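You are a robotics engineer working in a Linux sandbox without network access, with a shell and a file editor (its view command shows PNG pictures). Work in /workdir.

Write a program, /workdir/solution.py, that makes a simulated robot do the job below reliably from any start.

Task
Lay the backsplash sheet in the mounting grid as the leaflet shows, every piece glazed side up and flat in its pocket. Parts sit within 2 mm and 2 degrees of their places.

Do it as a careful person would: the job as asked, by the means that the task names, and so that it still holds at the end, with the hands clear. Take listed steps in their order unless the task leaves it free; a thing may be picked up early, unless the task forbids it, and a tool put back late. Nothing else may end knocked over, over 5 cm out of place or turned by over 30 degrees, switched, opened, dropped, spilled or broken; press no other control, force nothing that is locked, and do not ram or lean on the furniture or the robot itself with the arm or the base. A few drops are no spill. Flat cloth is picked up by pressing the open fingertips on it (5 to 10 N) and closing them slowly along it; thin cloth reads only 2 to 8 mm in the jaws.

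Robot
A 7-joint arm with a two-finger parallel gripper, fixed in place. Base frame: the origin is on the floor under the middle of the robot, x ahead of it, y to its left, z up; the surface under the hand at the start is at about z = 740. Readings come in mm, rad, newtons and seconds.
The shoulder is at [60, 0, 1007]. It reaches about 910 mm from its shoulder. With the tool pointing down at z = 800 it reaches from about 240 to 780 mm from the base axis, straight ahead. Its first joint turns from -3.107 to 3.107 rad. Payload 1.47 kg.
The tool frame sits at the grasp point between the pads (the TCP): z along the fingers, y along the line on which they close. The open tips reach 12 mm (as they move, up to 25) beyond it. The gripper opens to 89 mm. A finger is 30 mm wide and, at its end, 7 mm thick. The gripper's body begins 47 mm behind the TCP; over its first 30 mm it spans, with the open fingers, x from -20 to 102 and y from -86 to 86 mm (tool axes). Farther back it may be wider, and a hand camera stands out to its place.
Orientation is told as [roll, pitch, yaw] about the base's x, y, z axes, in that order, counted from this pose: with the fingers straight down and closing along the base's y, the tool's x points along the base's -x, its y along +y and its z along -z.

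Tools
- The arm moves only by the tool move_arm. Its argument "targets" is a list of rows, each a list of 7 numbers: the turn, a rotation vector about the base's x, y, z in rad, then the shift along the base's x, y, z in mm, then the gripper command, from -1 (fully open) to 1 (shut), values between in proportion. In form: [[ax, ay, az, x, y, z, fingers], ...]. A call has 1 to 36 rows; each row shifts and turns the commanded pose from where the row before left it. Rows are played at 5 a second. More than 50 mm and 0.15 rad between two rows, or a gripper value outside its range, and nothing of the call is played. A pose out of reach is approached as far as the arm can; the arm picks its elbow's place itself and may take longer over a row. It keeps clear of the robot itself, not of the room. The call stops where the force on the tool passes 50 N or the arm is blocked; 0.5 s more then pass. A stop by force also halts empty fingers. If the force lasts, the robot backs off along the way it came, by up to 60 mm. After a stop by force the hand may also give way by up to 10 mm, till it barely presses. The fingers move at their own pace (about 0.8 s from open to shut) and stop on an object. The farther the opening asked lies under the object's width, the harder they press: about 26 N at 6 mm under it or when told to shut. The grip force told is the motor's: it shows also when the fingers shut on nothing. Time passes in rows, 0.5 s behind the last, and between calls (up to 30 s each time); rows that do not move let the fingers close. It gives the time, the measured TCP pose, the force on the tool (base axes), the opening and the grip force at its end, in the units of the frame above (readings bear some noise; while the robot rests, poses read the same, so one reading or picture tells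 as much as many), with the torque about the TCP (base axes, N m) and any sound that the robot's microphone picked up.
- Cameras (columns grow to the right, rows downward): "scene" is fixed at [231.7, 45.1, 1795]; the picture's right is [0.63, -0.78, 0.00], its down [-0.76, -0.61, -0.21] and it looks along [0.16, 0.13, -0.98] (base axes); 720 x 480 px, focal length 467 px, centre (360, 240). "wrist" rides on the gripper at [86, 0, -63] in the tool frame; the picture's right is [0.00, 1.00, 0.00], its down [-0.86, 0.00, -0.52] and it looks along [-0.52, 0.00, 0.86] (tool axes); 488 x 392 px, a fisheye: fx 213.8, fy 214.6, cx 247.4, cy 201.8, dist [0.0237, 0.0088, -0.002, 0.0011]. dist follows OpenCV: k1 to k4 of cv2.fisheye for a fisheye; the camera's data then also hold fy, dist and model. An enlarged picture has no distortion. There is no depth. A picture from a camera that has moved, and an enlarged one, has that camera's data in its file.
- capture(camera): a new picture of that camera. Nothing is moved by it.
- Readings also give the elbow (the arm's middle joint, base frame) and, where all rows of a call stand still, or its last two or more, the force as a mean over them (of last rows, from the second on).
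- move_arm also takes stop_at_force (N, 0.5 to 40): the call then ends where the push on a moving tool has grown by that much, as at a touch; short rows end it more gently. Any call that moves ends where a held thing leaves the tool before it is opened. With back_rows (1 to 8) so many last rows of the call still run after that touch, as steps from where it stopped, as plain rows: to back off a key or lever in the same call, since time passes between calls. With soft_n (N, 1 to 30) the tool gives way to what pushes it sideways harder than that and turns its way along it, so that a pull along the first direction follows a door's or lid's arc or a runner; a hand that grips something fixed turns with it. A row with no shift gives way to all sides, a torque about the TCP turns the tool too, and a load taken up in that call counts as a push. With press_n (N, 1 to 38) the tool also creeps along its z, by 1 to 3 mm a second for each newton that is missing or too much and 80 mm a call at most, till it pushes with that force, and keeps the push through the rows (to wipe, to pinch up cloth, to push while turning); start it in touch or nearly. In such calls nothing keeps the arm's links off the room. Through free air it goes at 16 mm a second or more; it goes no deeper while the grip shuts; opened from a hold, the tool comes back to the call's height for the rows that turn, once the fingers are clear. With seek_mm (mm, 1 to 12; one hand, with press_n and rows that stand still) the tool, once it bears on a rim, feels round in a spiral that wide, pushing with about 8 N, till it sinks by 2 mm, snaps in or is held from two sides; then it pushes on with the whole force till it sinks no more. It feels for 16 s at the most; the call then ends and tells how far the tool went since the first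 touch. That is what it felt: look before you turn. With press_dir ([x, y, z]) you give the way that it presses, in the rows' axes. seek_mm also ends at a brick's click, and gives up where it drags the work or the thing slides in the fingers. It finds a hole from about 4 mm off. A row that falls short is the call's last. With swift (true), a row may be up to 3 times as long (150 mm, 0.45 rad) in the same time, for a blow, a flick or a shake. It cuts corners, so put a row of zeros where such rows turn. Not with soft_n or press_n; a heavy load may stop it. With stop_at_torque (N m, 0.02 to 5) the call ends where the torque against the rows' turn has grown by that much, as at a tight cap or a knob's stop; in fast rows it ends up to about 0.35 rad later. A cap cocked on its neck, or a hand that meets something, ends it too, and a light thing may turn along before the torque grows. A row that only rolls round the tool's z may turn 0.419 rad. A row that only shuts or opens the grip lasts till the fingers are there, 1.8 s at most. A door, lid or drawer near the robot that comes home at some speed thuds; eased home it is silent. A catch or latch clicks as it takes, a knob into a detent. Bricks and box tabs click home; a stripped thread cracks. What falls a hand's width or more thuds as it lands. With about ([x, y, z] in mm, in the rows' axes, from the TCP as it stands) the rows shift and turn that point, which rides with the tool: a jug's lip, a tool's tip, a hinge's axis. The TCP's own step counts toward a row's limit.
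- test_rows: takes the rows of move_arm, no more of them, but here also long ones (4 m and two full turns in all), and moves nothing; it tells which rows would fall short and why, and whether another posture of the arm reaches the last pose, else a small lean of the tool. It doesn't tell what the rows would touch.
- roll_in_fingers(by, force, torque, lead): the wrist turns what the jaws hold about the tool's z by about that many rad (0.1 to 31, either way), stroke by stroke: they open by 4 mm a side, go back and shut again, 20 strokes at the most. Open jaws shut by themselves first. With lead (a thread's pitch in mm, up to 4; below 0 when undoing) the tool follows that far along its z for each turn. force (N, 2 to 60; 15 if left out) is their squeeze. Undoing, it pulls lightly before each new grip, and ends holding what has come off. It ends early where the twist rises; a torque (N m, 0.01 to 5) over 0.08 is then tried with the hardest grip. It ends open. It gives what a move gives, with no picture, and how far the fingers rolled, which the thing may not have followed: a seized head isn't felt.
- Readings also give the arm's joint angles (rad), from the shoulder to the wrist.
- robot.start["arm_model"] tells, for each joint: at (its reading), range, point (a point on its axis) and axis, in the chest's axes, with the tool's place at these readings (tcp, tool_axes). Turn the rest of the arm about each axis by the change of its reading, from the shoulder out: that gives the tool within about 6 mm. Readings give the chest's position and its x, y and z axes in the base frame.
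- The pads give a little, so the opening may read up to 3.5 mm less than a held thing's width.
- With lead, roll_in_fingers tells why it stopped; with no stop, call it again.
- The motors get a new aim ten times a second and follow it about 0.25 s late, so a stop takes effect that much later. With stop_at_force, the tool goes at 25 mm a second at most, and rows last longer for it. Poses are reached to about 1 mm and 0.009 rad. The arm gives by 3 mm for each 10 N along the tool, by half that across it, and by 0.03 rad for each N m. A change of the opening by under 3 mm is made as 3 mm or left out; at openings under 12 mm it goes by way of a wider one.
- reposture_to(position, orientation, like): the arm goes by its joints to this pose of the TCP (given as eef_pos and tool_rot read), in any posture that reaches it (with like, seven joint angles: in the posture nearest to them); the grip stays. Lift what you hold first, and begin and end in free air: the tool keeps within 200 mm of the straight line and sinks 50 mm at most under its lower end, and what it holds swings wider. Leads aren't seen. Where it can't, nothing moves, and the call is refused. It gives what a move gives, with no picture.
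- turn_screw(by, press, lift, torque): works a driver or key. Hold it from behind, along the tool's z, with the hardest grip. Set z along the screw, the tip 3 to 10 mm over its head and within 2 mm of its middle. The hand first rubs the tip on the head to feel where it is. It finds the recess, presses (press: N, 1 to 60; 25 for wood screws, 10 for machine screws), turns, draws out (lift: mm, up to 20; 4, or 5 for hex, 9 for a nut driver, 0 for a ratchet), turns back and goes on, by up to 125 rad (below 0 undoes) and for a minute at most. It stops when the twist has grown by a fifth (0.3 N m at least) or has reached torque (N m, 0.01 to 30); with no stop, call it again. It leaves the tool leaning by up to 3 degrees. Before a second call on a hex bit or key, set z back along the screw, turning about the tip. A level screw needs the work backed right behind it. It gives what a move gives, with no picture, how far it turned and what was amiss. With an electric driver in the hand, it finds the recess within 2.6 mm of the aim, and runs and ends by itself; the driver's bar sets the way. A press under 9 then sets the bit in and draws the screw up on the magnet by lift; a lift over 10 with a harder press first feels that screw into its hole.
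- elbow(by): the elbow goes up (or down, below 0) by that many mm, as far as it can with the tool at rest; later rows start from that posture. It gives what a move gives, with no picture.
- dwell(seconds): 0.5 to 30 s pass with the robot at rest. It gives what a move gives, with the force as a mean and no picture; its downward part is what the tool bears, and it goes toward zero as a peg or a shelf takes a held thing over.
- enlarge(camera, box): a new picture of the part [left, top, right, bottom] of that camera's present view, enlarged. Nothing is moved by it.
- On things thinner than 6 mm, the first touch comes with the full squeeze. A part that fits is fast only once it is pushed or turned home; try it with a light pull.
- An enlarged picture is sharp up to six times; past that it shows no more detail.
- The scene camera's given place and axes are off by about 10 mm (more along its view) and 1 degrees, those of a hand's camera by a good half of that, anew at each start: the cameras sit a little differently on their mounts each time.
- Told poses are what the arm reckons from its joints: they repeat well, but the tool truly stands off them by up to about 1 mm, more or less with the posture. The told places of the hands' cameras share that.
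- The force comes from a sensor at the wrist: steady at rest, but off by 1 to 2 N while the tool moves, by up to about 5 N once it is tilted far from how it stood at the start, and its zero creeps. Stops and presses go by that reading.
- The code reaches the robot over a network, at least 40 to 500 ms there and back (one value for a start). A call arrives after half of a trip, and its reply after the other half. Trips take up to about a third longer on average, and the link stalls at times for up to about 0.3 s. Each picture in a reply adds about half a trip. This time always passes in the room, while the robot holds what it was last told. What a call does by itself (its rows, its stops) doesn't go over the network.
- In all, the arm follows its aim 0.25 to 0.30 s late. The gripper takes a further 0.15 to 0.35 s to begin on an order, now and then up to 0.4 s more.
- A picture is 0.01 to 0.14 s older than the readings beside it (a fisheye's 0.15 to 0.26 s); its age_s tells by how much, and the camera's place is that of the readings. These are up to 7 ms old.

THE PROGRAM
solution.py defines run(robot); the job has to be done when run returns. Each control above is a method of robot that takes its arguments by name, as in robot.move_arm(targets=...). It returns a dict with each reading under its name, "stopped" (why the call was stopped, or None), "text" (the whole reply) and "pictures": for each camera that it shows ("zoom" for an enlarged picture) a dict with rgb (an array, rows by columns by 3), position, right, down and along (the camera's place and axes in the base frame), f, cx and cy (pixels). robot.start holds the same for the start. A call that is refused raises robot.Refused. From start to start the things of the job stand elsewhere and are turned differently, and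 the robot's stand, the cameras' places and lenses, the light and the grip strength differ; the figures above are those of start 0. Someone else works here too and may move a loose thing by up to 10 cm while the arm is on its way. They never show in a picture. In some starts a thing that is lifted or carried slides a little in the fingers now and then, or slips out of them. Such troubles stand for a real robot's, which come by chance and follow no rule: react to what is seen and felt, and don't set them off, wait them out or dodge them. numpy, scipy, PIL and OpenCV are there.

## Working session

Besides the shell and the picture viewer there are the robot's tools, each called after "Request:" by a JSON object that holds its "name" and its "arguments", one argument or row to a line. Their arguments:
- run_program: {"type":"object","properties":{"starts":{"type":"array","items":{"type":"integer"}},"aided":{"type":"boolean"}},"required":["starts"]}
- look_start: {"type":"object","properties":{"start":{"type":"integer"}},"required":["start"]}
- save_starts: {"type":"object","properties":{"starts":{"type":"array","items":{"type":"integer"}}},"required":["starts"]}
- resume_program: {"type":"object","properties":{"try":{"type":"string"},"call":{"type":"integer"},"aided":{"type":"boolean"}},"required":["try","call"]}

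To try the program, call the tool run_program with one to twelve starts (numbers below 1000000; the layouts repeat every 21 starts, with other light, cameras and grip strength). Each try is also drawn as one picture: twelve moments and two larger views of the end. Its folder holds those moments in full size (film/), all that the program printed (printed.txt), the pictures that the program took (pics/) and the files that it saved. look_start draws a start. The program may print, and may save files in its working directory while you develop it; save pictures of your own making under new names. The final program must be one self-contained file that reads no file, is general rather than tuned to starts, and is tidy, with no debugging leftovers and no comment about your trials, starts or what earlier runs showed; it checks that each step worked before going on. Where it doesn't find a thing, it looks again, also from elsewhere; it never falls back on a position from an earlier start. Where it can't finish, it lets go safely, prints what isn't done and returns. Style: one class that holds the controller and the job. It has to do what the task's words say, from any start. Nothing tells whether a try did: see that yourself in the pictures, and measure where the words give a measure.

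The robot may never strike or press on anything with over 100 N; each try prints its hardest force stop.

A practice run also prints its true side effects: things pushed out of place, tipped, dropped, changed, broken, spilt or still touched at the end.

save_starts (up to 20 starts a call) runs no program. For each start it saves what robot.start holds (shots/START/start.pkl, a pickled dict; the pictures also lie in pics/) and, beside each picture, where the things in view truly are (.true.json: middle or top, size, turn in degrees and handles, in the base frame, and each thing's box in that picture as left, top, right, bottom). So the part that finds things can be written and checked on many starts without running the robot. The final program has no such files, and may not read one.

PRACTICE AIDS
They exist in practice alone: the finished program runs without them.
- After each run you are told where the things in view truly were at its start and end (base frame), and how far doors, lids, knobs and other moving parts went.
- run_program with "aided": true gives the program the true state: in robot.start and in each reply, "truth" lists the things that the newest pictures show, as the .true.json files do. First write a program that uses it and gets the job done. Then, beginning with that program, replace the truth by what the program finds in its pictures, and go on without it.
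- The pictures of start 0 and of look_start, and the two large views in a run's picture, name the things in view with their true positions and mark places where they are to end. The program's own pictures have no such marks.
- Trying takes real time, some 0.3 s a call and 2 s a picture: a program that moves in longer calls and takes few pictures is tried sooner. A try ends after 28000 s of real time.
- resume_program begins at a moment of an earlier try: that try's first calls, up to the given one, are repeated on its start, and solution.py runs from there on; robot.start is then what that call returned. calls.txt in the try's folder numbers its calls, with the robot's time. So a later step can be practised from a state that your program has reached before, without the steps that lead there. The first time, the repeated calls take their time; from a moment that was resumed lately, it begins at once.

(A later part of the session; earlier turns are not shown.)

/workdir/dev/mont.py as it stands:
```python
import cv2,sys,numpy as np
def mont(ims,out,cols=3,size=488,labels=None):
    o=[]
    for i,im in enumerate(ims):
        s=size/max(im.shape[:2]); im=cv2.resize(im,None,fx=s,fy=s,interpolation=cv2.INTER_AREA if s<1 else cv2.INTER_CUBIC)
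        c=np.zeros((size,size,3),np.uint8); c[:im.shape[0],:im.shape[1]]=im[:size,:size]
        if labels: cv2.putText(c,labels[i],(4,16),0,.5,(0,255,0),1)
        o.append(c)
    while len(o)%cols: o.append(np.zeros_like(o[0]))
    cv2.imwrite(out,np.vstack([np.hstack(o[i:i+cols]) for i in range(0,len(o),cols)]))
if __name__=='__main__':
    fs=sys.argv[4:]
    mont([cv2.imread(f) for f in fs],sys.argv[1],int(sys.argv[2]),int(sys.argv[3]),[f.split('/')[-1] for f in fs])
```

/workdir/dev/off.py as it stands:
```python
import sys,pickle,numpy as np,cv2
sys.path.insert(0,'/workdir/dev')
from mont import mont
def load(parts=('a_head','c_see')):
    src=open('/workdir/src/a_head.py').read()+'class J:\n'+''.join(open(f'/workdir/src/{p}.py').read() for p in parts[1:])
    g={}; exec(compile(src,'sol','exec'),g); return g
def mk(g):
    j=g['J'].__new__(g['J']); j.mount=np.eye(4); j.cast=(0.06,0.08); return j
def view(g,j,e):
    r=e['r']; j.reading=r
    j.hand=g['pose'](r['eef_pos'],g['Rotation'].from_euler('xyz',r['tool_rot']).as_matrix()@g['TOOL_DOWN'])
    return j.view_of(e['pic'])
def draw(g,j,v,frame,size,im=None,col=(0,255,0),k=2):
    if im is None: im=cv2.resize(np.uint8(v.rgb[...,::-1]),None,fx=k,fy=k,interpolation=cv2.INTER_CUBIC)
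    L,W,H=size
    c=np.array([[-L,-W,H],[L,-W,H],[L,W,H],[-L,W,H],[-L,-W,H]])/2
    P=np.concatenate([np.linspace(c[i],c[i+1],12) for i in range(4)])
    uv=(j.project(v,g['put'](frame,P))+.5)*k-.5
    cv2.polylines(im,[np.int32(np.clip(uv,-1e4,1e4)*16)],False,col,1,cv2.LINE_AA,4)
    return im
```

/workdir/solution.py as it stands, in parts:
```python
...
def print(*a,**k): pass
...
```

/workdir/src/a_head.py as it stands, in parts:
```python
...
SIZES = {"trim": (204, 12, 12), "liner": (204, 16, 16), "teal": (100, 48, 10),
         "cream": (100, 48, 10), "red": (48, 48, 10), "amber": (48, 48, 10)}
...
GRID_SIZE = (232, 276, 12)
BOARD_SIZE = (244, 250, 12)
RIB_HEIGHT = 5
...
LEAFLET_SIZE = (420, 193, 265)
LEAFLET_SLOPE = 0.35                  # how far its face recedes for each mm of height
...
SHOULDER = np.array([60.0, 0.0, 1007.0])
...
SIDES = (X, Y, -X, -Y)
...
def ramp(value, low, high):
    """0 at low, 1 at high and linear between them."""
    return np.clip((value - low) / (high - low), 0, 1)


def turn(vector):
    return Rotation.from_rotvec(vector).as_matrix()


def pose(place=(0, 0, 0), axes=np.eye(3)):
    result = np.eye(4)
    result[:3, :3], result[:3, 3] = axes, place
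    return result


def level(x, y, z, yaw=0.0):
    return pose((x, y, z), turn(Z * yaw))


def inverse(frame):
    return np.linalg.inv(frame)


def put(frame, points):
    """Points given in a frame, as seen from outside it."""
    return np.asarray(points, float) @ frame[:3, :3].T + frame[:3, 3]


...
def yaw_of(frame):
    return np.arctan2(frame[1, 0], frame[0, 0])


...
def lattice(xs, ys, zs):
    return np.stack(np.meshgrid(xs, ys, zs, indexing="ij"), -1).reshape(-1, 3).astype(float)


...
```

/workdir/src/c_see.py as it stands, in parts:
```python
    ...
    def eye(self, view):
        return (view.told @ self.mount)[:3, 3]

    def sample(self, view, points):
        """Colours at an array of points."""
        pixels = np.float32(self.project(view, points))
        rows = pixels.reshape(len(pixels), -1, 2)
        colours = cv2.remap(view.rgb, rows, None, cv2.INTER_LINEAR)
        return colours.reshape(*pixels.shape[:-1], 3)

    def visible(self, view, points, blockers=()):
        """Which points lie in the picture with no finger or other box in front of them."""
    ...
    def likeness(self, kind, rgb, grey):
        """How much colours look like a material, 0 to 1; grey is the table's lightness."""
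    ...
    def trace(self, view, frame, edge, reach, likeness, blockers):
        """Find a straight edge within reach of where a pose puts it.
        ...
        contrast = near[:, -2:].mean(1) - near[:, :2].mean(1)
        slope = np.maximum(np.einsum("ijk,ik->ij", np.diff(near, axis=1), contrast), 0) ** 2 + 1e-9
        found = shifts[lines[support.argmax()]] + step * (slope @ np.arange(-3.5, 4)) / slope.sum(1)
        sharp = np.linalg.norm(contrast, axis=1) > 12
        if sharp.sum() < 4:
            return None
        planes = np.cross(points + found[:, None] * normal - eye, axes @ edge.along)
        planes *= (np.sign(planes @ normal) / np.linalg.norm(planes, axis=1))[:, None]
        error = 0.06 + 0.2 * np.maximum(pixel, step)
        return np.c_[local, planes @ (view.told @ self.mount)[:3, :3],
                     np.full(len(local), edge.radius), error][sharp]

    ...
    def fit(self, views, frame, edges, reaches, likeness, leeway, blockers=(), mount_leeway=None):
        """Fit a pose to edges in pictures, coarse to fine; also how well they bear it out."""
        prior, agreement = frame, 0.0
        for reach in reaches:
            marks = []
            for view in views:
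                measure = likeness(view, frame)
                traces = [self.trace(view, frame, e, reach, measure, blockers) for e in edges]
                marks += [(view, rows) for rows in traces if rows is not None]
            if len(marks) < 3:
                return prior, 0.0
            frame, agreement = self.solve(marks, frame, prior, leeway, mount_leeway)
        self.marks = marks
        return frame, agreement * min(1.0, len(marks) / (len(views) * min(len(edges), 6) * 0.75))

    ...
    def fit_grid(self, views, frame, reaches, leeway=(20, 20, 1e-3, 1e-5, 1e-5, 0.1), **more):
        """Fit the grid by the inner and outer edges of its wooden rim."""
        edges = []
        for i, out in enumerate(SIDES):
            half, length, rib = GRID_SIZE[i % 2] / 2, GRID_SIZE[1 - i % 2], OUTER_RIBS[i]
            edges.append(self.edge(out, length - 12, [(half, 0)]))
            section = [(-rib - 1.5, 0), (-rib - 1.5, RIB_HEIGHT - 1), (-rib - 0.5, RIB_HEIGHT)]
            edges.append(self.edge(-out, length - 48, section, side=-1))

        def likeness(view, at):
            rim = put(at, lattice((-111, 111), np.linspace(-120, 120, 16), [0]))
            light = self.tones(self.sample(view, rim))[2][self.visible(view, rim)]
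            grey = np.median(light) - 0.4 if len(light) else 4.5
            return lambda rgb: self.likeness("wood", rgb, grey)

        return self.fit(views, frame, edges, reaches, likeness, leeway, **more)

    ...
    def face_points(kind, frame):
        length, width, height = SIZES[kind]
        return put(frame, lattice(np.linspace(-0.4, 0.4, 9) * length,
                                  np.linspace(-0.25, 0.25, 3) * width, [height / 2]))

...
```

View /workdir/tmp/m.png

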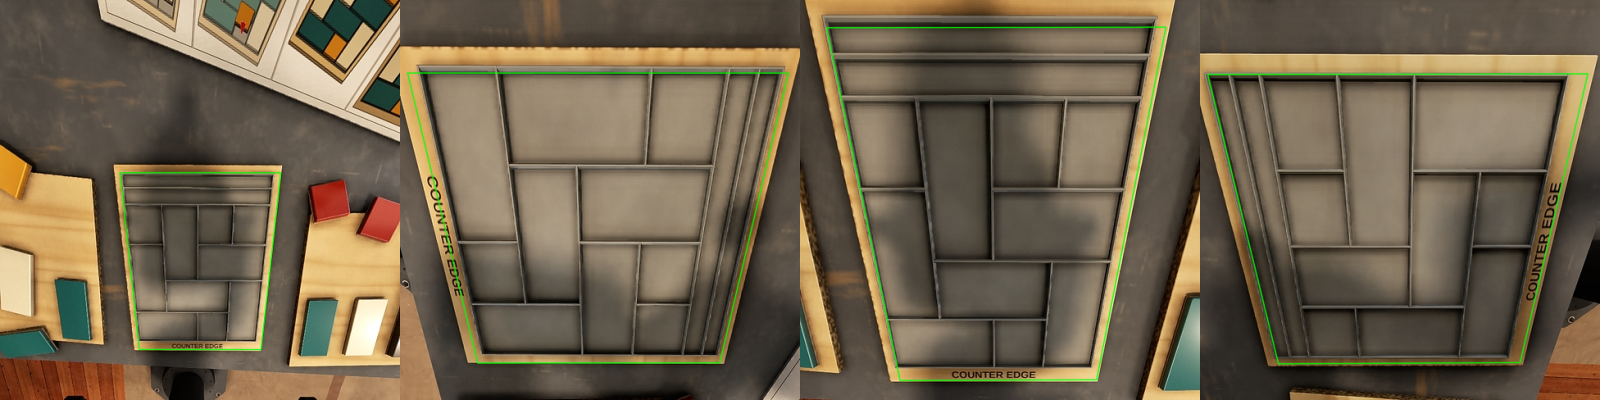

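```bash
cd /workdir; python3 - <<'EOF'
s=open('src/c_see.py').read()
s=s.replace("""        error = 0.06 + 0.2 * np.maximum(pixel, step)
""","""        error = (0.06 + 0.2 * np.maximum(pixel, step)) * (1 if edge.side > 0 else 1.7)
""")
s=s.replace("""                traces = [self.trace(view, frame, e, reach, measure, blockers) for e in edges]
""","""                traces = [self.trace(view, frame, edge, reach, measure, blockers)
                          for edge in edges if edge.side > 0 or reach < 10]
""")
open('src/c_see.py','w').write(s)
EOF
cat > src/d_find.py <<'EOF'
    # ------------------------------------------------------------------ finding things

    def chart(self, views, frame, xs, ys, blockers=()):
        """A map of a level plane, each cell taken from the nearest picture that shows it."""
        points = put(frame, lattice(xs, ys, [0])).reshape(len(xs), len(ys), 3)
        rgb, grey = np.zeros(points.shape, np.float32), np.zeros(points.shape[:2], np.float32)
        nearest = np.full(points.shape[:2], np.inf)
        for view in views:
            colours, seen = self.sample(view, points), self.visible(view, points, blockers)
            red, yellow, light = self.tones(colours)
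            table = seen & (np.abs(red) < 0.12) & (np.abs(yellow) < 0.12)
            distance = np.linalg.norm(points - self.eye(view), axis=-1)
            use = seen & (distance < nearest)
            rgb[use], nearest[use] = colours[use], distance[use]
            grey[use] = np.percentile(light[table], 40) if table.any() else 4.5
        return SimpleNamespace(rgb=rgb, grey=grey, seen=np.isfinite(nearest), points=points,
                               frame=frame, cell=xs[1] - xs[0])

    def field(self, chart, kind):
        return np.float32(self.likeness(kind, chart.rgb, chart.grey) * chart.seen)

    @staticmethod
    def match(chart, field, bands, turns, count=1):
        """The best (score, pose) pairs for a template in a map.

        Bands are rectangles (length, width, shift along y, weight); each counts with the mean
        of the field over what the ones before it leave free.
        """
        half = int(max(np.hypot(b[0] / 2, b[1] / 2 + abs(b[2])) for b in bands) / chart.cell) + 2
        xs, ys = np.mgrid[-half:half + 1, -half:half + 1] * chart.cell
        scores = []
        for angle in turns:
            u, v = xs * np.cos(angle) + ys * np.sin(angle), ys * np.cos(angle) - xs * np.sin(angle)
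            kernel, taken = 0, 0
            for length, width, shift, weight in bands:
                inside = np.minimum(length / 2 - np.abs(u), width / 2 - np.abs(v - shift))
                band = np.clip(ramp(inside, -chart.cell / 2, chart.cell / 2) - taken, 0, 1)
                kernel, taken = kernel + weight * band / band.sum(), taken + band
            scores.append(cv2.filter2D(field, -1, np.float32(kernel),
                                       borderType=cv2.BORDER_CONSTANT))
        best, which = np.max(scores, 0), np.argmax(scores, 0)
        found = []
        for _ in range(count):
            cell = np.unravel_index(best.argmax(), best.shape)
            frame = level(*chart.points[cell], yaw_of(chart.frame) + turns[which[cell]])
            found.append((float(best[cell]), frame))
            local = np.abs(put(inverse(frame), chart.points))
            margin = bands[0][1] * 0.45
            best[(local[..., 0] < bands[0][0] / 2 + margin)
                 & (local[..., 1] < bands[0][1] / 2 + margin)] = -1
        return found

    def spot_grid(self, view):
        """The grid's rough pose from its wooden rim, or None if the picture doesn't show it."""
        span = np.arange(-600, 600, 4.0)
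        chart = self.chart([view], level(*self.eye(view)[:2], self.table + 12), span, span)
        bands = [(180, 216, 4, -0.1), (208, 244, 4, -0.45), (232, 276, 0, 1), (254, 298, 0, -0.45)]
        score, frame = self.match(chart, self.field(chart, "wood"), bands,
                                  np.radians(np.arange(0, 360, 3)))[0]
        self.debug = score
        if (frame[:3, 3] - SHOULDER) @ frame[:3, 1] < 0:
            frame = frame @ level(0, 0, 0, np.pi)
        return frame if score > 0.35 else None

    def bench_chart(self, views, height, cell, blockers=()):
        """A map of the work area about the grid, at a height over the table."""
        frame = self.grid @ pose(Z * (height - GRID_SIZE[2]))
        return self.chart(views, frame, np.arange(-580, 580, cell), np.arange(-280, 400, cell),
                          blockers)

    def find_leaflet(self, views):
        """The standing leaflet as a leaning box, from its pale lower edge; None if not seen."""
        chart = self.bench_chart(views, 0, 4.0)
        red, yellow, light = self.tones(chart.rgb)
        pale = ramp(light - chart.grey, 0.2, 0.5) * ramp(np.abs(red) + np.abs(yellow), 0.3, 0.2)
        bands = [(LEAFLET_SIZE[0], 12, 6, 1), (LEAFLET_SIZE[0] + 30, 28, -2, -1)]
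        score, foot = self.match(chart, np.float32(pale * chart.seen), bands,
                                 np.radians(np.arange(-45, 46, 1.5)))[0]
        self.debug = score
        size = np.add(LEAFLET_SIZE, (20, 0, 30))
        frame = foot @ pose(axes=turn(-X * np.arctan(LEAFLET_SLOPE))) @ pose(size * (0, 0.5, 0.47))
        return (frame, size) if score > 0.4 else None

    def find_boards(self, views):
        """The boards that the pieces are laid out on, as boxes."""
        chart = self.bench_chart(views, BOARD_SIZE[2], 4.0, self.leaflet + [self.grid_box()])
        length, width, height = BOARD_SIZE
        bands = [(length - 24, width - 24, 0, 0.3), (length, width, 0, 0.7),
                 (length + 20, width + 20, 0, -1)]
        edges = [self.edge(out, BOARD_SIZE[1 - i % 2] - 10, [(BOARD_SIZE[i % 2] / 2, height / 2)])
                 for i, out in enumerate(SIDES)]
        boards = []
        self.debug = []
        for score, frame in self.match(chart, self.field(chart, "wood"), bands,
                                       np.radians(np.arange(-45, 45, 2)), 2):
            self.debug.append(score)
            if score > 0.35:
                frame, _ = self.fit([self.nearest_view(views, frame)], frame @ pose(-Z * height / 2),
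                                    edges, (7, 3), self.wood_measure, (5, 5, *[1e-5] * 3, 0.04))
                boards.append((frame, BOARD_SIZE))
        return boards

    def find_pieces(self, views, kind, count):
        """Rough poses of up to so many loose pieces of a kind, the most distinct first."""
        length, width, height = SIZES[kind]
        chart = self.bench_chart(views, BOARD_SIZE[2] + height, 2.0, self.leaflet)
        bands = [(length - 4, width - 2, 0, 1), (length + 8, width + 12, 0, 0),
                 (length + 22, width + 26, 0, -1)]
        turns = np.radians(np.arange(0, 90 if length == width else 180, 2 if length > 150 else 5))
        found = self.match(chart, self.field(chart, kind), bands, turns, count)
        self.debug = [s for s, _ in found]
        return [frame @ pose(-Z * height / 2) for score, frame in found if score > 0.3]

    def nearest_view(self, views, frame):
        return min(views, key=lambda view: np.linalg.norm(self.eye(view) - frame[:3, 3]))

    def wood_measure(self, view, frame):
        rim = put(frame, lattice((-111, 111), np.linspace(-120, 120, 16), [0]))
        light = self.tones(self.sample(view, rim))[2][self.visible(view, rim)]
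        grey = np.median(light) - 0.4 if len(light) else 4.5
        return lambda rgb: self.likeness("wood", rgb, grey)

    def grid_box(self):
        height = GRID_SIZE[2] + RIB_HEIGHT
        return self.grid @ pose(Z * (RIB_HEIGHT - height / 2)), (*GRID_SIZE[:2], height)

    def measure_cast(self, view):
        """Take the colour cast from the grey table round the grid."""
        span = np.arange(-300, 300, 5.0)
        chart = self.chart([view], level(*self.eye(view)[:2], self.table), span, span)
        tones = np.stack(self.tones(chart.rgb[chart.seen])[:2], -1)
        cast = np.zeros(2)
        for limit in (0.2, 0.12, 0.08):
            grey = np.abs(tones - cast).max(1) < limit
            cast = np.median(tones[grey], 0) if grey.any() else cast
        self.cast = self.cast + cast

EOF
python3 - <<'EOF'
s=open('/workdir/src/c_see.py').read()
a=s.index("        def likeness(view, at):\n            rim"); b=s.index("        return self.fit(views, frame, edges, reaches, likeness, leeway, **more)")
s=s[:a].rstrip('\n')+'\n'+s[b:].replace("likeness, leeway, **more","self.wood_measure, leeway, **more",1)
open('/workdir/src/c_see.py','w').write(s)
EOF
cat > dev/t_find.py <<'EOF'
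from off import *
import time
g=load(('a_head','c_see','d_find')); np.set_printoptions(precision=2,suppress=True,linewidth=150)
ims=[]
N={'teal':3,'cream':3,'red':2,'amber':2,'liner':1,'trim':1}
for s in (3,4,5,8,9,12,16,17,19):
    L=pickle.load(open(f'/workdir/runs/010_start{s}/log.pkl','rb')); j=mk(g); j.table=740; j.cast=np.array([.06,.08])
    t=[t for t in L[8]['truth'] if 'grid' in t['name']][0]
    G0=g['level'](*t['centre'][:2],752,np.radians(t['yaw']))
    V=[view(g,j,e) for e in L]
    t0=time.time()
    j.measure_cast(V[0])
    G=j.spot_grid(V[0]); print(s,'cast',j.cast,'spot %.2f'%j.debug,g['offset'](G0,G)[[0,1,5]]*[1,1,57.3],end=' ')
    G,q=j.fit_grid([V[0]],G,(14,6,3))
    print('fit %.2f'%q,g['offset'](G0,G)[[0,1,5]]*[1,1,57.3],end=' ')
    ml=[5,5,5,.015,.015,.015]
    G,q=j.fit_grid([V[0],V[8]],G,(24,12,5,3),mount_leeway=ml)
    G,q=j.fit_grid([V[i] for i in (4,7,8,9)],G,(16,6,3,2),mount_leeway=ml)
    m=g['offset'](np.eye(4),j.mount)
    print('q %.2f'%q,'grid',g['offset'](G0,G)[[0,1,5]]*[1,1,57.3],'mount',m[:3],m[3:]*57.3)
    j.grid=G; vs=[V[2],V[4],V[6]]
    lf=j.find_leaflet(vs); j.leaflet=[lf] if lf else []; print('   leaflet %.2f'%j.debug,end=' ')
    j.boards=j.find_boards(vs); print('boards',np.array(j.debug),end=' ')
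    ch=j.bench_chart(vs,22,2.0,j.leaflet); im=np.uint8(ch.rgb[...,::-1]).copy()
    def box(T,size,col):
        P=g['put'](g['inverse'](j.grid)@T,np.array([[-1,-1,0],[1,-1,0],[1,1,0],[-1,1,0]])*np.array(size)/2)
        cv2.polylines(im,[np.int32(np.c_[(P[:,1]+280)/2,(P[:,0]+580)/2]*16)],True,col,1,cv2.LINE_AA,4)
    for T,sz in j.boards: box(T,sz,(255,0,0))
    for k,n in N.items():
        P=j.find_pieces(vs,k,n+1); print(k,np.array(j.debug),end=' ')
        for T in P[:n]: box(T,g['SIZES'][k],(0,255,0))
    print('%.1fs'%(time.time()-t0))
    ims.append(np.ascontiguousarray(im.transpose(1,0,2)[::-1]))
cv2.imwrite('/workdir/tmp/m.png',np.vstack([np.hstack(ims[i:i+3]) for i in (0,3,6)]))
EOF
cd dev; python3 t_find.py
```

```text
3 cast [0.09 0.14] spot 0.39 [-2.66  6.26  1.  ] fit 0.52 [ 0.58  6.4  -0.36] q 0.94 grid [ 1.12  1.66 -0.67] mount [-2.77  0.09 10.76] [0.08 0.06 0.28]
   leaflet 0.88 boards [0.47 0.42] teal [1.   0.99 0.97 0.16] cream [0.76 0.64 0.61 0.58] red [0.99 0.97 0.2 ] amber [1.   0.99 0.2 ] liner [0.77 0.59] trim [0.79 0.41] 7.0sTraceback (most recent call last):
  File "/workdir/dev/t_find.py", line 13, in <module>
    G=j.spot_grid(V[0]); print(s,'cast',j.cast,'spot %.2f'%j.debug,g['offset'](G0,G)[[0,1,5]]*[1,1,57.3],end=' ')
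                                                                   ~~~~~~~~~~~^^^^^^
  File "sol", line 77, in offset
ValueError: matmul: Input operand 1 does not have enough dimensions (has 0, gufunc core with signature (n?,k),(k,m?)->(n?,m?) requires 1)
```

View /workdir/tmp/m.png

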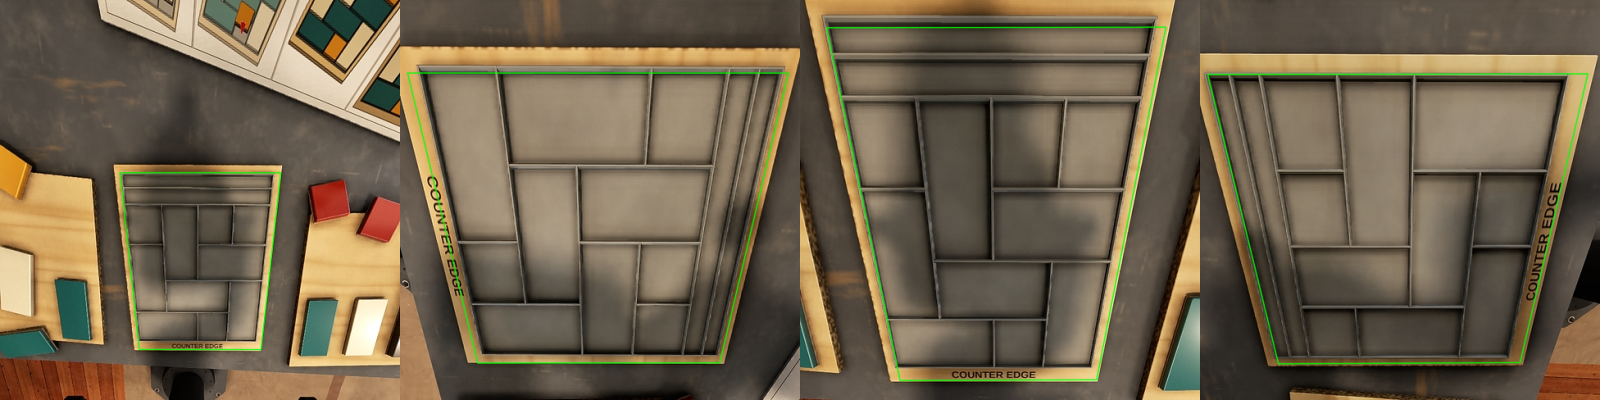

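```bash
cd /workdir/dev; cat > t3.py <<'EOF'
from off import *
g=load(('a_head','c_see','d_find')); np.set_printoptions(precision=2,suppress=True,linewidth=150)
ims=[]
for s in (3,4,5,8,9,12,16,17,19):
    L=pickle.load(open(f'/workdir/runs/010_start{s}/log.pkl','rb')); j=mk(g); j.table=740; j.cast=np.array([.06,.08])
    t=[t for t in L[8]['truth'] if 'grid' in t['name']][0]
    G0=g['level'](*t['centre'][:2],752,np.radians(t['yaw']))
    v=view(g,j,L[0]); j.measure_cast(v); j.spot_grid(v); print(s,j.cast,round(j.debug,2))
    ch=j.chart([v],G0,np.arange(-200,200,2.),np.arange(-200,200,2.))
    f=j.field(ch,'wood')
    ims+=[np.uint8(ch.rgb[...,::-1]),cv2.cvtColor(np.uint8(f*255),cv2.COLOR_GRAY2BGR)]
mont(ims,'/workdir/tmp/m.png',6,220)
EOF
python3 t3.py
```

```text
3 [0.09 0.14] 0.39
4 [0.1  0.14] 0.32
5 [0.09 0.13] 0.3
8 [0.11 0.12] 0.3
9 [0.04 0.05] 0.61
12 [0.03 0.08] 0.4
16 [0.13 0.12] 0.28
17 [0.04 0.11] 0.38
19 [-0.    0.08] 0.35
```

View /workdir/tmp/m.png

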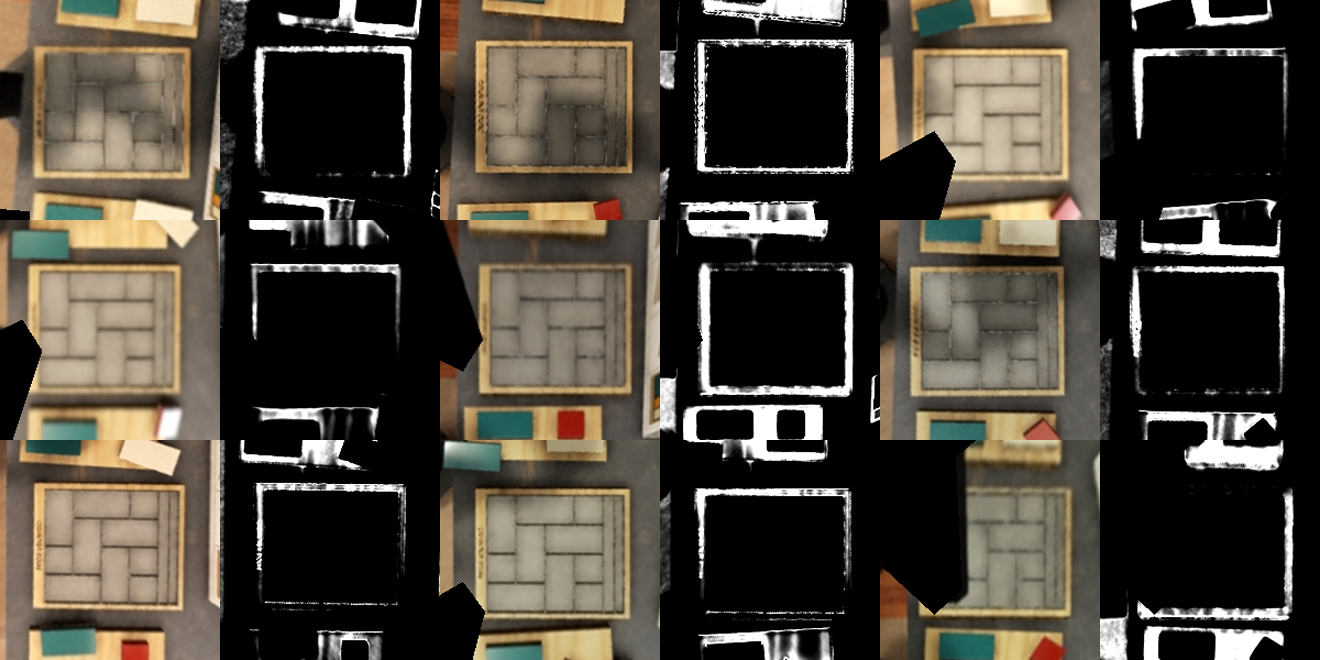

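```bash
cd /workdir/dev; cat > t4.py <<'EOF'
from off import *
g=load(('a_head','c_see','d_find')); np.set_printoptions(precision=2,suppress=True,linewidth=170)
S=[]
for s in (3,4,5,8,9,12,16,17,19):
    L=pickle.load(open(f'/workdir/runs/010_start{s}/log.pkl','rb')); j=mk(g); j.table=740; j.cast=np.array([.06,.08])
    t=[t for t in L[8]['truth'] if 'grid' in t['name']][0]
    G=g['level'](*t['centre'][:2],752,np.radians(t['yaw']))
    V=[view(g,j,e) for e in L]; ml=[5,5,5,.015,.015,.015]
    G,q=j.fit_grid([V[4],V[8]],G,(24,12,5,3),mount_leeway=ml)
    G,q=j.fit_grid([V[i] for i in (4,7,8,9)],G,(16,6,3,2),mount_leeway=ml)
    print(s,round(q,2),g['offset'](np.eye(4),j.mount)*[1,1,1,57,57,57])
    pickle.dump((G,j.mount),open(f'/workdir/tmp/cal{s}.pkl','wb'))
    for i in (0,2,4,6,7,8,9):
        v=V[i]
        def add(lab,P):
            P=P[j.visible(v,P)]
            if len(P)>3: S.append((s,i,lab,j.sample(v,P)))
        add('wood',g['put'](G,g['lattice']((-111,111),np.linspace(-120,120,30),[0])))
        add('floor',g['put'](G,g['lattice']([-88,-68,-36,-16,16,36,68,88],[-100,-80,-50,-30,0,20,55,75],[0])))
        add('table',g['put'](G,g['lattice'](np.linspace(-100,100,20),[150,158],[-12])))
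        for t in L[i]['truth']:
            if t['tilt']==0 and t['name'] in('herringbone tile','accent tile','pencil liner','brass edge trim'):
                k={'h':'teal','a':'red','p':'liner','b':'trim'}[t['name'][0]]
                P=j.face_points(k,g['level'](*t['centre'],np.radians(t['yaw']))); c=np.median(j.sample(v,P),0)
                if k=='teal' and c[0]>c[1]: k='cream'
                if k=='red' and c[1]/(c[2]+8)>1.7: k='amber'
                add(k,P)
pickle.dump(S,open('/workdir/tmp/cols.pkl','wb'))
EOF
python3 t4.py; cat > t5.py <<'EOF'
import pickle,numpy as np,cv2
np.set_printoptions(precision=2,suppress=True,linewidth=170)
S=pickle.load(open('/workdir/tmp/cols.pkl','rb'))
cols={'wood':(0,140,255),'floor':(160,160,160),'table':(90,60,60),'cream':(255,255,255),'teal':(200,200,0),'red':(0,0,255),'amber':(0,255,255),'liner':(255,0,255),'trim':(0,255,0)}
rows=[]
for top in (1e4,300,270):
    def tone(c):
        L=np.log((c+8)/(top-c)*(top-100)); return np.c_[L[:,0]-L[:,1],L[:,1]-L[:,2],L.mean(1)]
    cast={s:np.median(np.vstack([tone(c) for s2,i,l,c in S if s2==s and l=='table']),0) for s in set(x[0] for x in S)}
    grey={(s,i):np.median(tone(c)[:,2]) for s,i,l,c in S if l=='table'}
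    A=np.zeros((500,1400,3),np.uint8); D={}
    for s,i,l,c in S:
        t=tone(c)-[*cast[s][:2],grey.get((s,i),cast[s][2])]; D.setdefault(l,[]).append(t)
        for a,b,li in t:
            cv2.circle(A,(int(300+a*200),int(430-b*220)),0,cols[l],-1); cv2.circle(A,(int(1000+li*120),int(430-(b+a)*220)),0,cols[l],-1)
    rows.append(A); print(top)
    for l,t in D.items(): t=np.vstack(t); print('  ',l,*[np.percentile(t[:,k],[2,10,50,90,98]) for k in range(3)])
cv2.imwrite('/workdir/tmp/m.png',np.vstack(rows))
EOF
python3 t5.py
```

```text
3 0.99 [-2.78  0.06 10.7   0.07  0.11  0.15]
4 0.98 [ 3.01 -0.89 13.95  0.11 -0.03  0.06]
5 0.97 [-0.73  2.4   5.36  0.58 -0.16 -0.38]
8 1.0 [ 2.67 -1.47 -0.94  0.4   0.52 -0.09]
9 0.99 [ 2.74  2.68  0.32 -0.08  0.45 -0.44]
12 0.98 [ 0.5  -7.67  2.37  0.15  0.01  0.24]
16 1.0 [-0.98 -1.59 -5.49 -0.68  0.44 -0.08]
17 0.96 [-1.61 -2.75  5.29 -0.32  0.19 -0.58]
19 1.0 [ 4.33  5.07  0.36 -0.15  0.3  -0.55]
10000.0
   wood [0.02 0.04 0.1  0.19 0.23] [0.14 0.23 0.32 0.4  0.47] [-0.01  0.37  0.8   1.03  1.24]
   floor [-0.05 -0.03 -0.01  0.    0.01] [-0.01  0.01  0.03  0.05  0.07] [0.1  0.21 0.57 0.85 1.02]
   table [-0.03 -0.02  0.    0.02  0.06] [-0.04 -0.02  0.    0.03  0.09] [-0.54 -0.34  0.    0.2   0.34]
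   teal [-1.16 -1.05 -0.79 -0.41 -0.09] [-0.08 -0.05 -0.03 -0.01  0.  ] [-0.72 -0.54  0.09  0.55  0.84]
   cream [-0.1  -0.06 -0.02  0.02  0.04] [-0.02  0.01  0.07  0.14  0.16] [0.51 0.64 1.01 1.29 1.48]
   amber [0.21 0.23 0.31 0.42 0.43] [1.   1.17 1.49 1.68 1.75] [-0.4  -0.32  0.2   0.61  0.84]
   red [0.53 0.64 1.17 1.52 1.59] [0.09 0.11 0.24 0.44 0.56] [-0.9  -0.69 -0.14  0.48  0.65]
   liner [-0.1  -0.04  0.05  0.15  0.22] [-0.11 -0.05  0.04  0.19  0.33] [-1.79 -1.56 -0.53  1.04  1.4 ]
   trim [-0.05  0.08  0.31  0.4   0.43] [0.17 0.35 1.04 1.36 1.47] [-0.78 -0.44  0.12  0.67  1.1 ]
300
   wood [0.18 0.25 0.36 0.48 0.53] [0.36 0.53 0.65 0.74 0.78] [0.01 0.55 1.37 1.77 2.04]
   floor [-0.06 -0.03  0.02  0.08  0.1 ] [0.   0.04 0.1  0.15 0.17] [0.14 0.29 0.91 1.27 1.47]
   table [-0.05 -0.03  0.    0.03  0.09] [-0.05 -0.03  0.    0.03  0.13] [-0.67 -0.42  0.    0.27  0.45]
   teal [-1.37 -1.31 -1.05 -0.66 -0.13] [-0.09 -0.06 -0.01  0.03  0.14] [-0.88 -0.66  0.14  0.83  2.2 ]
   cream [-0.13  0.01  0.12  0.24  0.3 ] [0.19 0.26 0.35 0.43 0.48] [0.79 1.09 1.95 2.47 2.86]
   amber [0.66 0.69 0.78 0.91 0.94] [1.52 1.68 1.9  2.1  2.18] [-0.37 -0.25  0.54  1.12  1.49]
   red [1.06 1.24 1.8  2.07 2.16] [0.12 0.15 0.26 0.47 0.6 ] [-1.02 -0.75 -0.02  0.78  1.01]
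   liner [-0.18 -0.04  0.06  0.18  0.25] [-0.14 -0.05  0.04  0.21  0.37] [-2.04 -1.8  -0.68  1.8   2.97]
   trim [0.07 0.38 0.57 0.68 0.74] [0.59 0.7  1.4  1.58 1.68] [-0.91 -0.49  0.28  1.27  2.1 ]
270
   wood [0.22 0.31 0.44 0.7  0.84] [0.42 0.56 0.74 0.87 0.95] [0.01 0.59 1.5  2.   2.31]
   floor [-0.06 -0.03  0.03  0.11  0.15] [0.01 0.04 0.12 0.18 0.21] [0.14 0.31 0.97 1.36 1.56]
   table [-0.05 -0.03  0.    0.03  0.09] [-0.06 -0.03  0.    0.03  0.13] [-0.69 -0.43  0.    0.28  0.46]
   teal [-1.41 -1.35 -1.1  -0.71 -0.14] [-0.09 -0.06 -0.01  0.04  0.47] [-0.9  -0.68  0.15  0.88  2.73]
   cream [-0.14  0.04  0.2   0.52  0.71] [0.28 0.34 0.45 0.69 0.88] [0.84 1.19 2.25 2.95 3.51]
   amber [0.71 0.77 0.9  1.22 1.33] [1.6  1.77 1.98 2.2  2.27] [-0.36 -0.23  0.65  1.27  1.69]
   red [1.19 1.39 1.91 2.2  2.28] [0.13 0.16 0.27 0.47 0.6 ] [-1.03 -0.75  0.02  0.84  1.1 ]
   liner [-0.28 -0.03  0.06  0.2   0.28] [-0.14 -0.04  0.05  0.23  0.37] [-2.07 -1.83 -0.71  1.95  3.81]
   trim [0.23 0.48 0.63 0.83 0.99] [0.63 0.77 1.45 1.66 1.88] [-0.93 -0.5   0.31  1.46  2.55]
```

View /workdir/tmp/m.png

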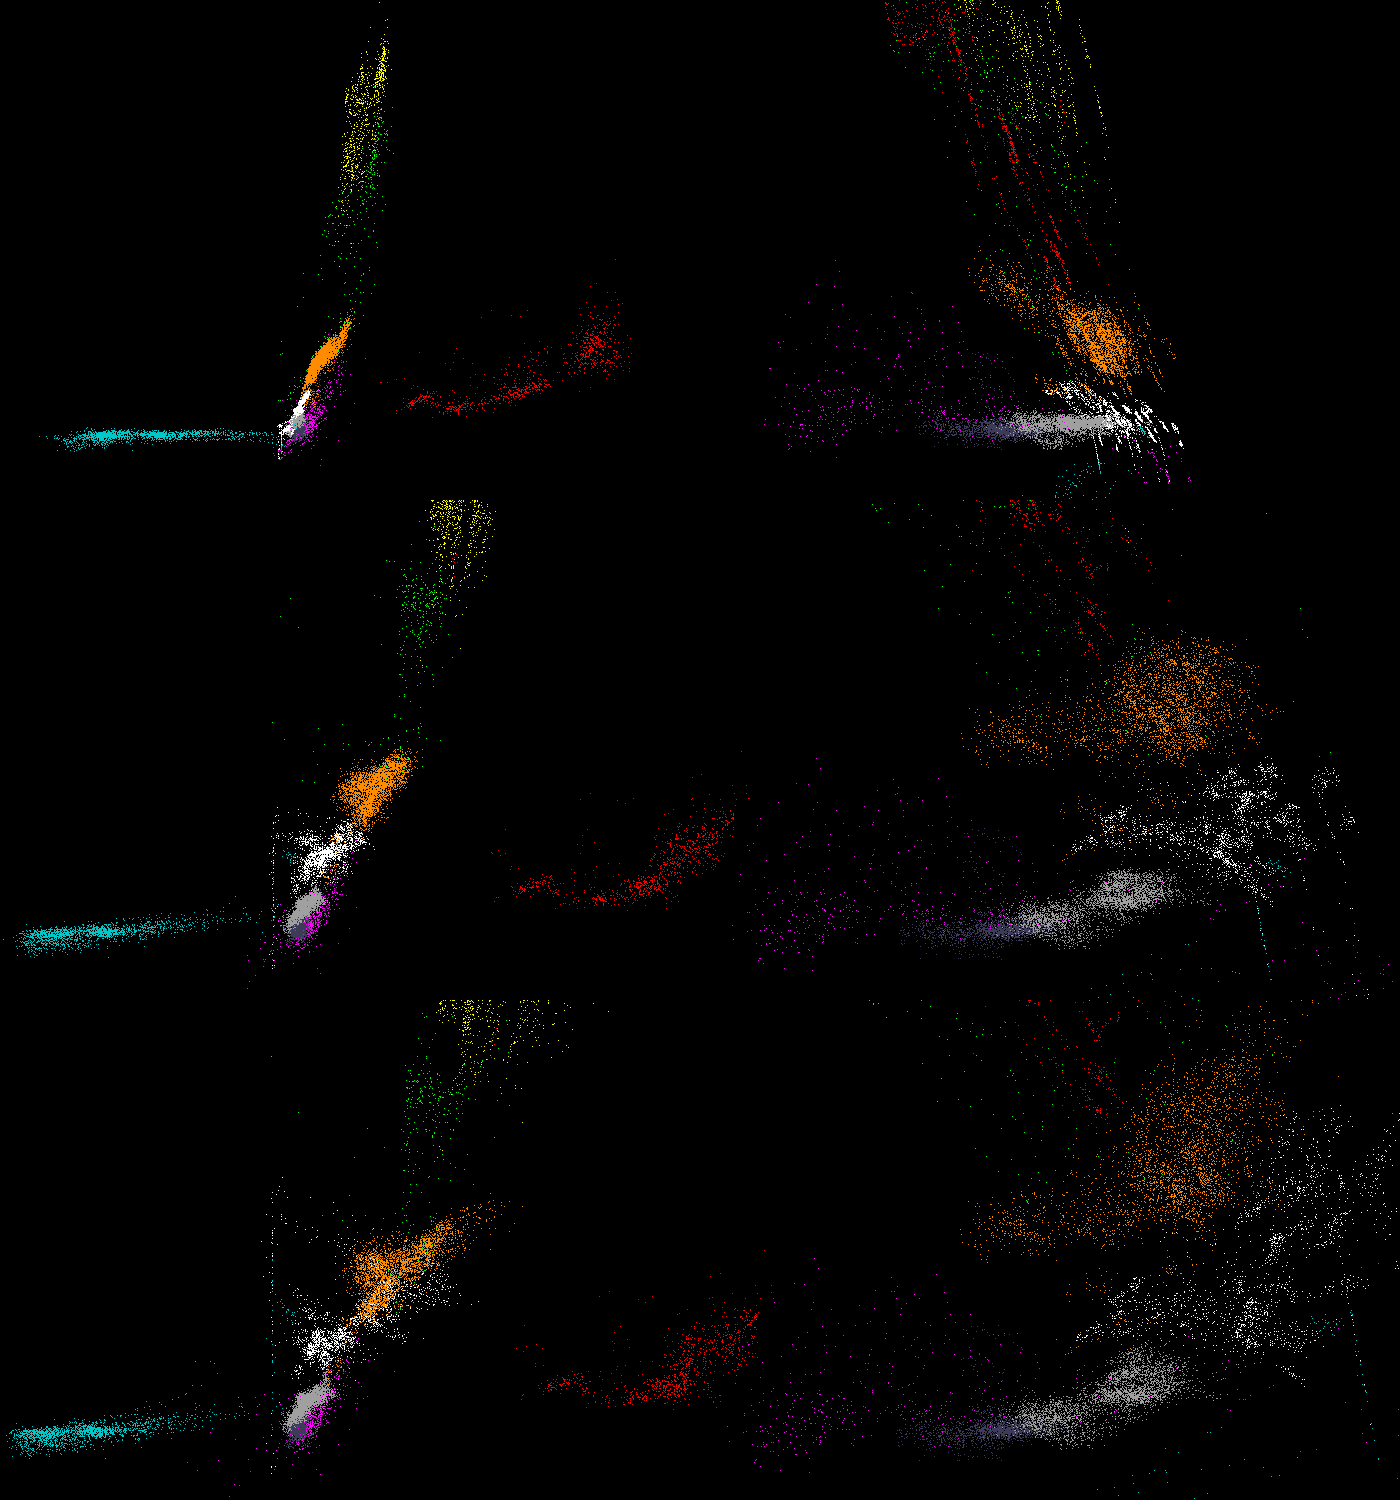

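```bash
cd /workdir/dev; cat > t5.py <<'EOF'
import pickle,numpy as np,cv2
np.set_printoptions(precision=2,suppress=True,linewidth=170)
S=pickle.load(open('/workdir/tmp/cols.pkl','rb'))
for top in (300,285,275):
    gain={}
    for s in set(x[0] for x in S):
        c=np.vstack([c for s2,i,l,c in S if s2==s and l=='table'])+8; r=np.median(c/c[:,1:2],0); gain[s]=r/r.max()
    def tone(c,s):
        c=np.minimum(c/gain[s],255+0*c) if top==275 else c/gain[s]*np.sqrt(gain[s].min())
        L=np.log((c+8)/(top-c)); return np.c_[L[:,0]-L[:,1],L[:,1]-L[:,2],L.mean(1)]
    grey={(s,i):np.median(tone(c,s)[:,2]) for s,i,l,c in S if l=='table'}
    D={}
    for s,i,l,c in S:
        t=tone(c,s)-[0,0,grey.get((s,i),-1)]; D.setdefault(l,[]).append(t)
    print(top,'grey',np.percentile(list(grey.values()),[2,50,98]))
    for l,t in D.items(): t=np.vstack(t); print('  ',l,*[np.nanpercentile(t[:,k],[2,10,50,90,98]) for k in range(3)])
print(gain)
EOF
python3 t5.py
```

```text
300 grey [-1.66 -1.16 -0.66]
   wood [0.08 0.13 0.25 0.33 0.37] [0.31 0.51 0.61 0.7  0.73] [-0.01  0.53  1.31  1.69  1.96]
   floor [-0.07 -0.04 -0.01  0.01  0.03] [-0.01  0.03  0.07  0.1   0.12] [0.11 0.28 0.89 1.26 1.46]
   table [-0.03 -0.01  0.01  0.04  0.1 ] [-0.03 -0.01  0.02  0.05  0.14] [-0.67 -0.42  0.    0.27  0.44]
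   teal [-1.32 -1.26 -1.02 -0.66 -0.35] [-0.14 -0.06 -0.03 -0.    0.02] [-0.86 -0.65  0.15  0.82  2.21]
   cream [-0.46 -0.24 -0.05  0.05  0.08] [-0.14  0.03  0.22  0.29  0.32] [0.77 1.07 1.91 2.42 2.82]
   amber [0.56 0.6  0.66 0.73 0.77] [1.55 1.71 1.96 2.14 2.21] [-0.42 -0.3   0.48  1.03  1.37]
   red [1.02 1.18 1.73 2.01 2.11] [0.14 0.17 0.32 0.52 0.65] [-1.04 -0.77 -0.08  0.75  0.95]
   liner [-0.45 -0.04  0.08  0.21  0.28] [-0.74 -0.06  0.07  0.26  0.43] [-2.04 -1.8  -0.69  1.77  3.09]
   trim [-0.23  0.22  0.52  0.59  0.62] [0.56 0.67 1.43 1.62 1.71] [-0.92 -0.51  0.24  1.19  1.96]
285 grey [-1.6  -1.1  -0.58]
   wood [0.09 0.14 0.27 0.35 0.39] [0.33 0.54 0.65 0.74 0.78] [-0.    0.55  1.36  1.77  2.04]
   floor [-0.07 -0.04 -0.01  0.01  0.03] [-0.01  0.03  0.07  0.1   0.12] [0.13 0.29 0.92 1.3  1.5 ]
   table [-0.03 -0.01  0.01  0.04  0.1 ] [-0.03 -0.01  0.02  0.05  0.14] [-0.68 -0.43  0.    0.27  0.45]
   teal [-1.34 -1.28 -1.04 -0.68 -0.36] [-0.16 -0.07 -0.03 -0.    0.02] [-0.87 -0.66  0.16  0.86  2.41]
   cream [-0.59 -0.29 -0.06  0.06  0.09] [-0.14  0.04  0.24  0.32  0.35] [0.79 1.11 2.03 2.59 3.02]
   amber [0.61 0.64 0.7  0.77 0.81] [1.58 1.75 1.99 2.19 2.25] [-0.41 -0.3   0.51  1.08  1.43]
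   red [1.07 1.24 1.78 2.06 2.15] [0.14 0.17 0.32 0.52 0.66] [-1.04 -0.77 -0.07  0.78  0.98]
   liner [-0.57 -0.04  0.08  0.21  0.29] [-1.09 -0.05  0.08  0.26  0.43] [-2.05 -1.82 -0.7   1.8   3.49]
   trim [-0.27  0.24  0.53  0.62  0.65] [0.58 0.71 1.46 1.65 1.77] [-0.93 -0.51  0.25  1.25  2.07]
275 grey [-1.44 -0.92 -0.36]
   wood [0.13 0.21 0.34 0.44 0.51] [0.4  0.59 0.74 0.95 1.05] [-0.    0.59  1.53  2.11  2.47]
   floor [-0.08 -0.05 -0.01  0.02  0.03] [-0.01  0.04  0.08  0.12  0.14] [0.15 0.31 1.02 1.43 1.66]
   table [-0.03 -0.01  0.01  0.04  0.11] [-0.03 -0.01  0.02  0.05  0.15] [-0.7  -0.44  0.    0.29  0.48]
   teal [-1.41 -1.34 -1.11 -0.76 -0.14] [-0.12 -0.07 -0.03 -0.    0.02] [-0.92 -0.68  0.17  0.94  2.79]
   cream [-0.37 -0.25 -0.04  0.07  0.1 ] [0.   0.   0.33 0.49 0.6 ] [0.87 1.25 2.45 3.3  3.81]
   amber [0.7  0.75 0.85 1.02 1.09] [1.72 1.9  2.13 2.33 2.46] [-0.42 -0.29  0.63  1.27  1.7 ]
   red [1.16 1.36 1.93 2.2  2.27] [0.15 0.18 0.34 0.54 0.67] [-1.09 -0.8  -0.03  0.84  1.11]
   liner [-0.45 -0.03  0.08  0.22  0.3 ] [-0.37 -0.01  0.08  0.27  0.45] [-2.13 -1.89 -0.72  2.07  3.62]
   trim [-0.15  0.33  0.6   0.73  0.79] [0.65 0.83 1.55 1.78 2.02] [-0.96 -0.53  0.29  1.53  2.69]
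{3: array([1.  , 0.9 , 0.79], dtype=float32), 4: array([1.  , 0.9 , 0.79], dtype=float32), 5: array([1.  , 0.91, 0.81], dtype=float32), 8: array([1. , 0.9, 0.8], dtype=float32), 9: array([1.  , 0.94, 0.87], dtype=float32), 12: array([1.  , 0.98, 0.93], dtype=float32), 16: array([1.  , 0.87, 0.78], dtype=float32), 17: array([1.  , 0.95, 0.86], dtype=float32), 19: array([1.  , 0.98, 0.89], dtype=float32)}/workdir/dev/t5.py:10: RuntimeWarning: invalid value encountered in log
  L=np.log((c+8)/(top-c)); return np.c_[L[:,0]-L[:,1],L[:,1]-L[:,2],L.mean(1)]
```

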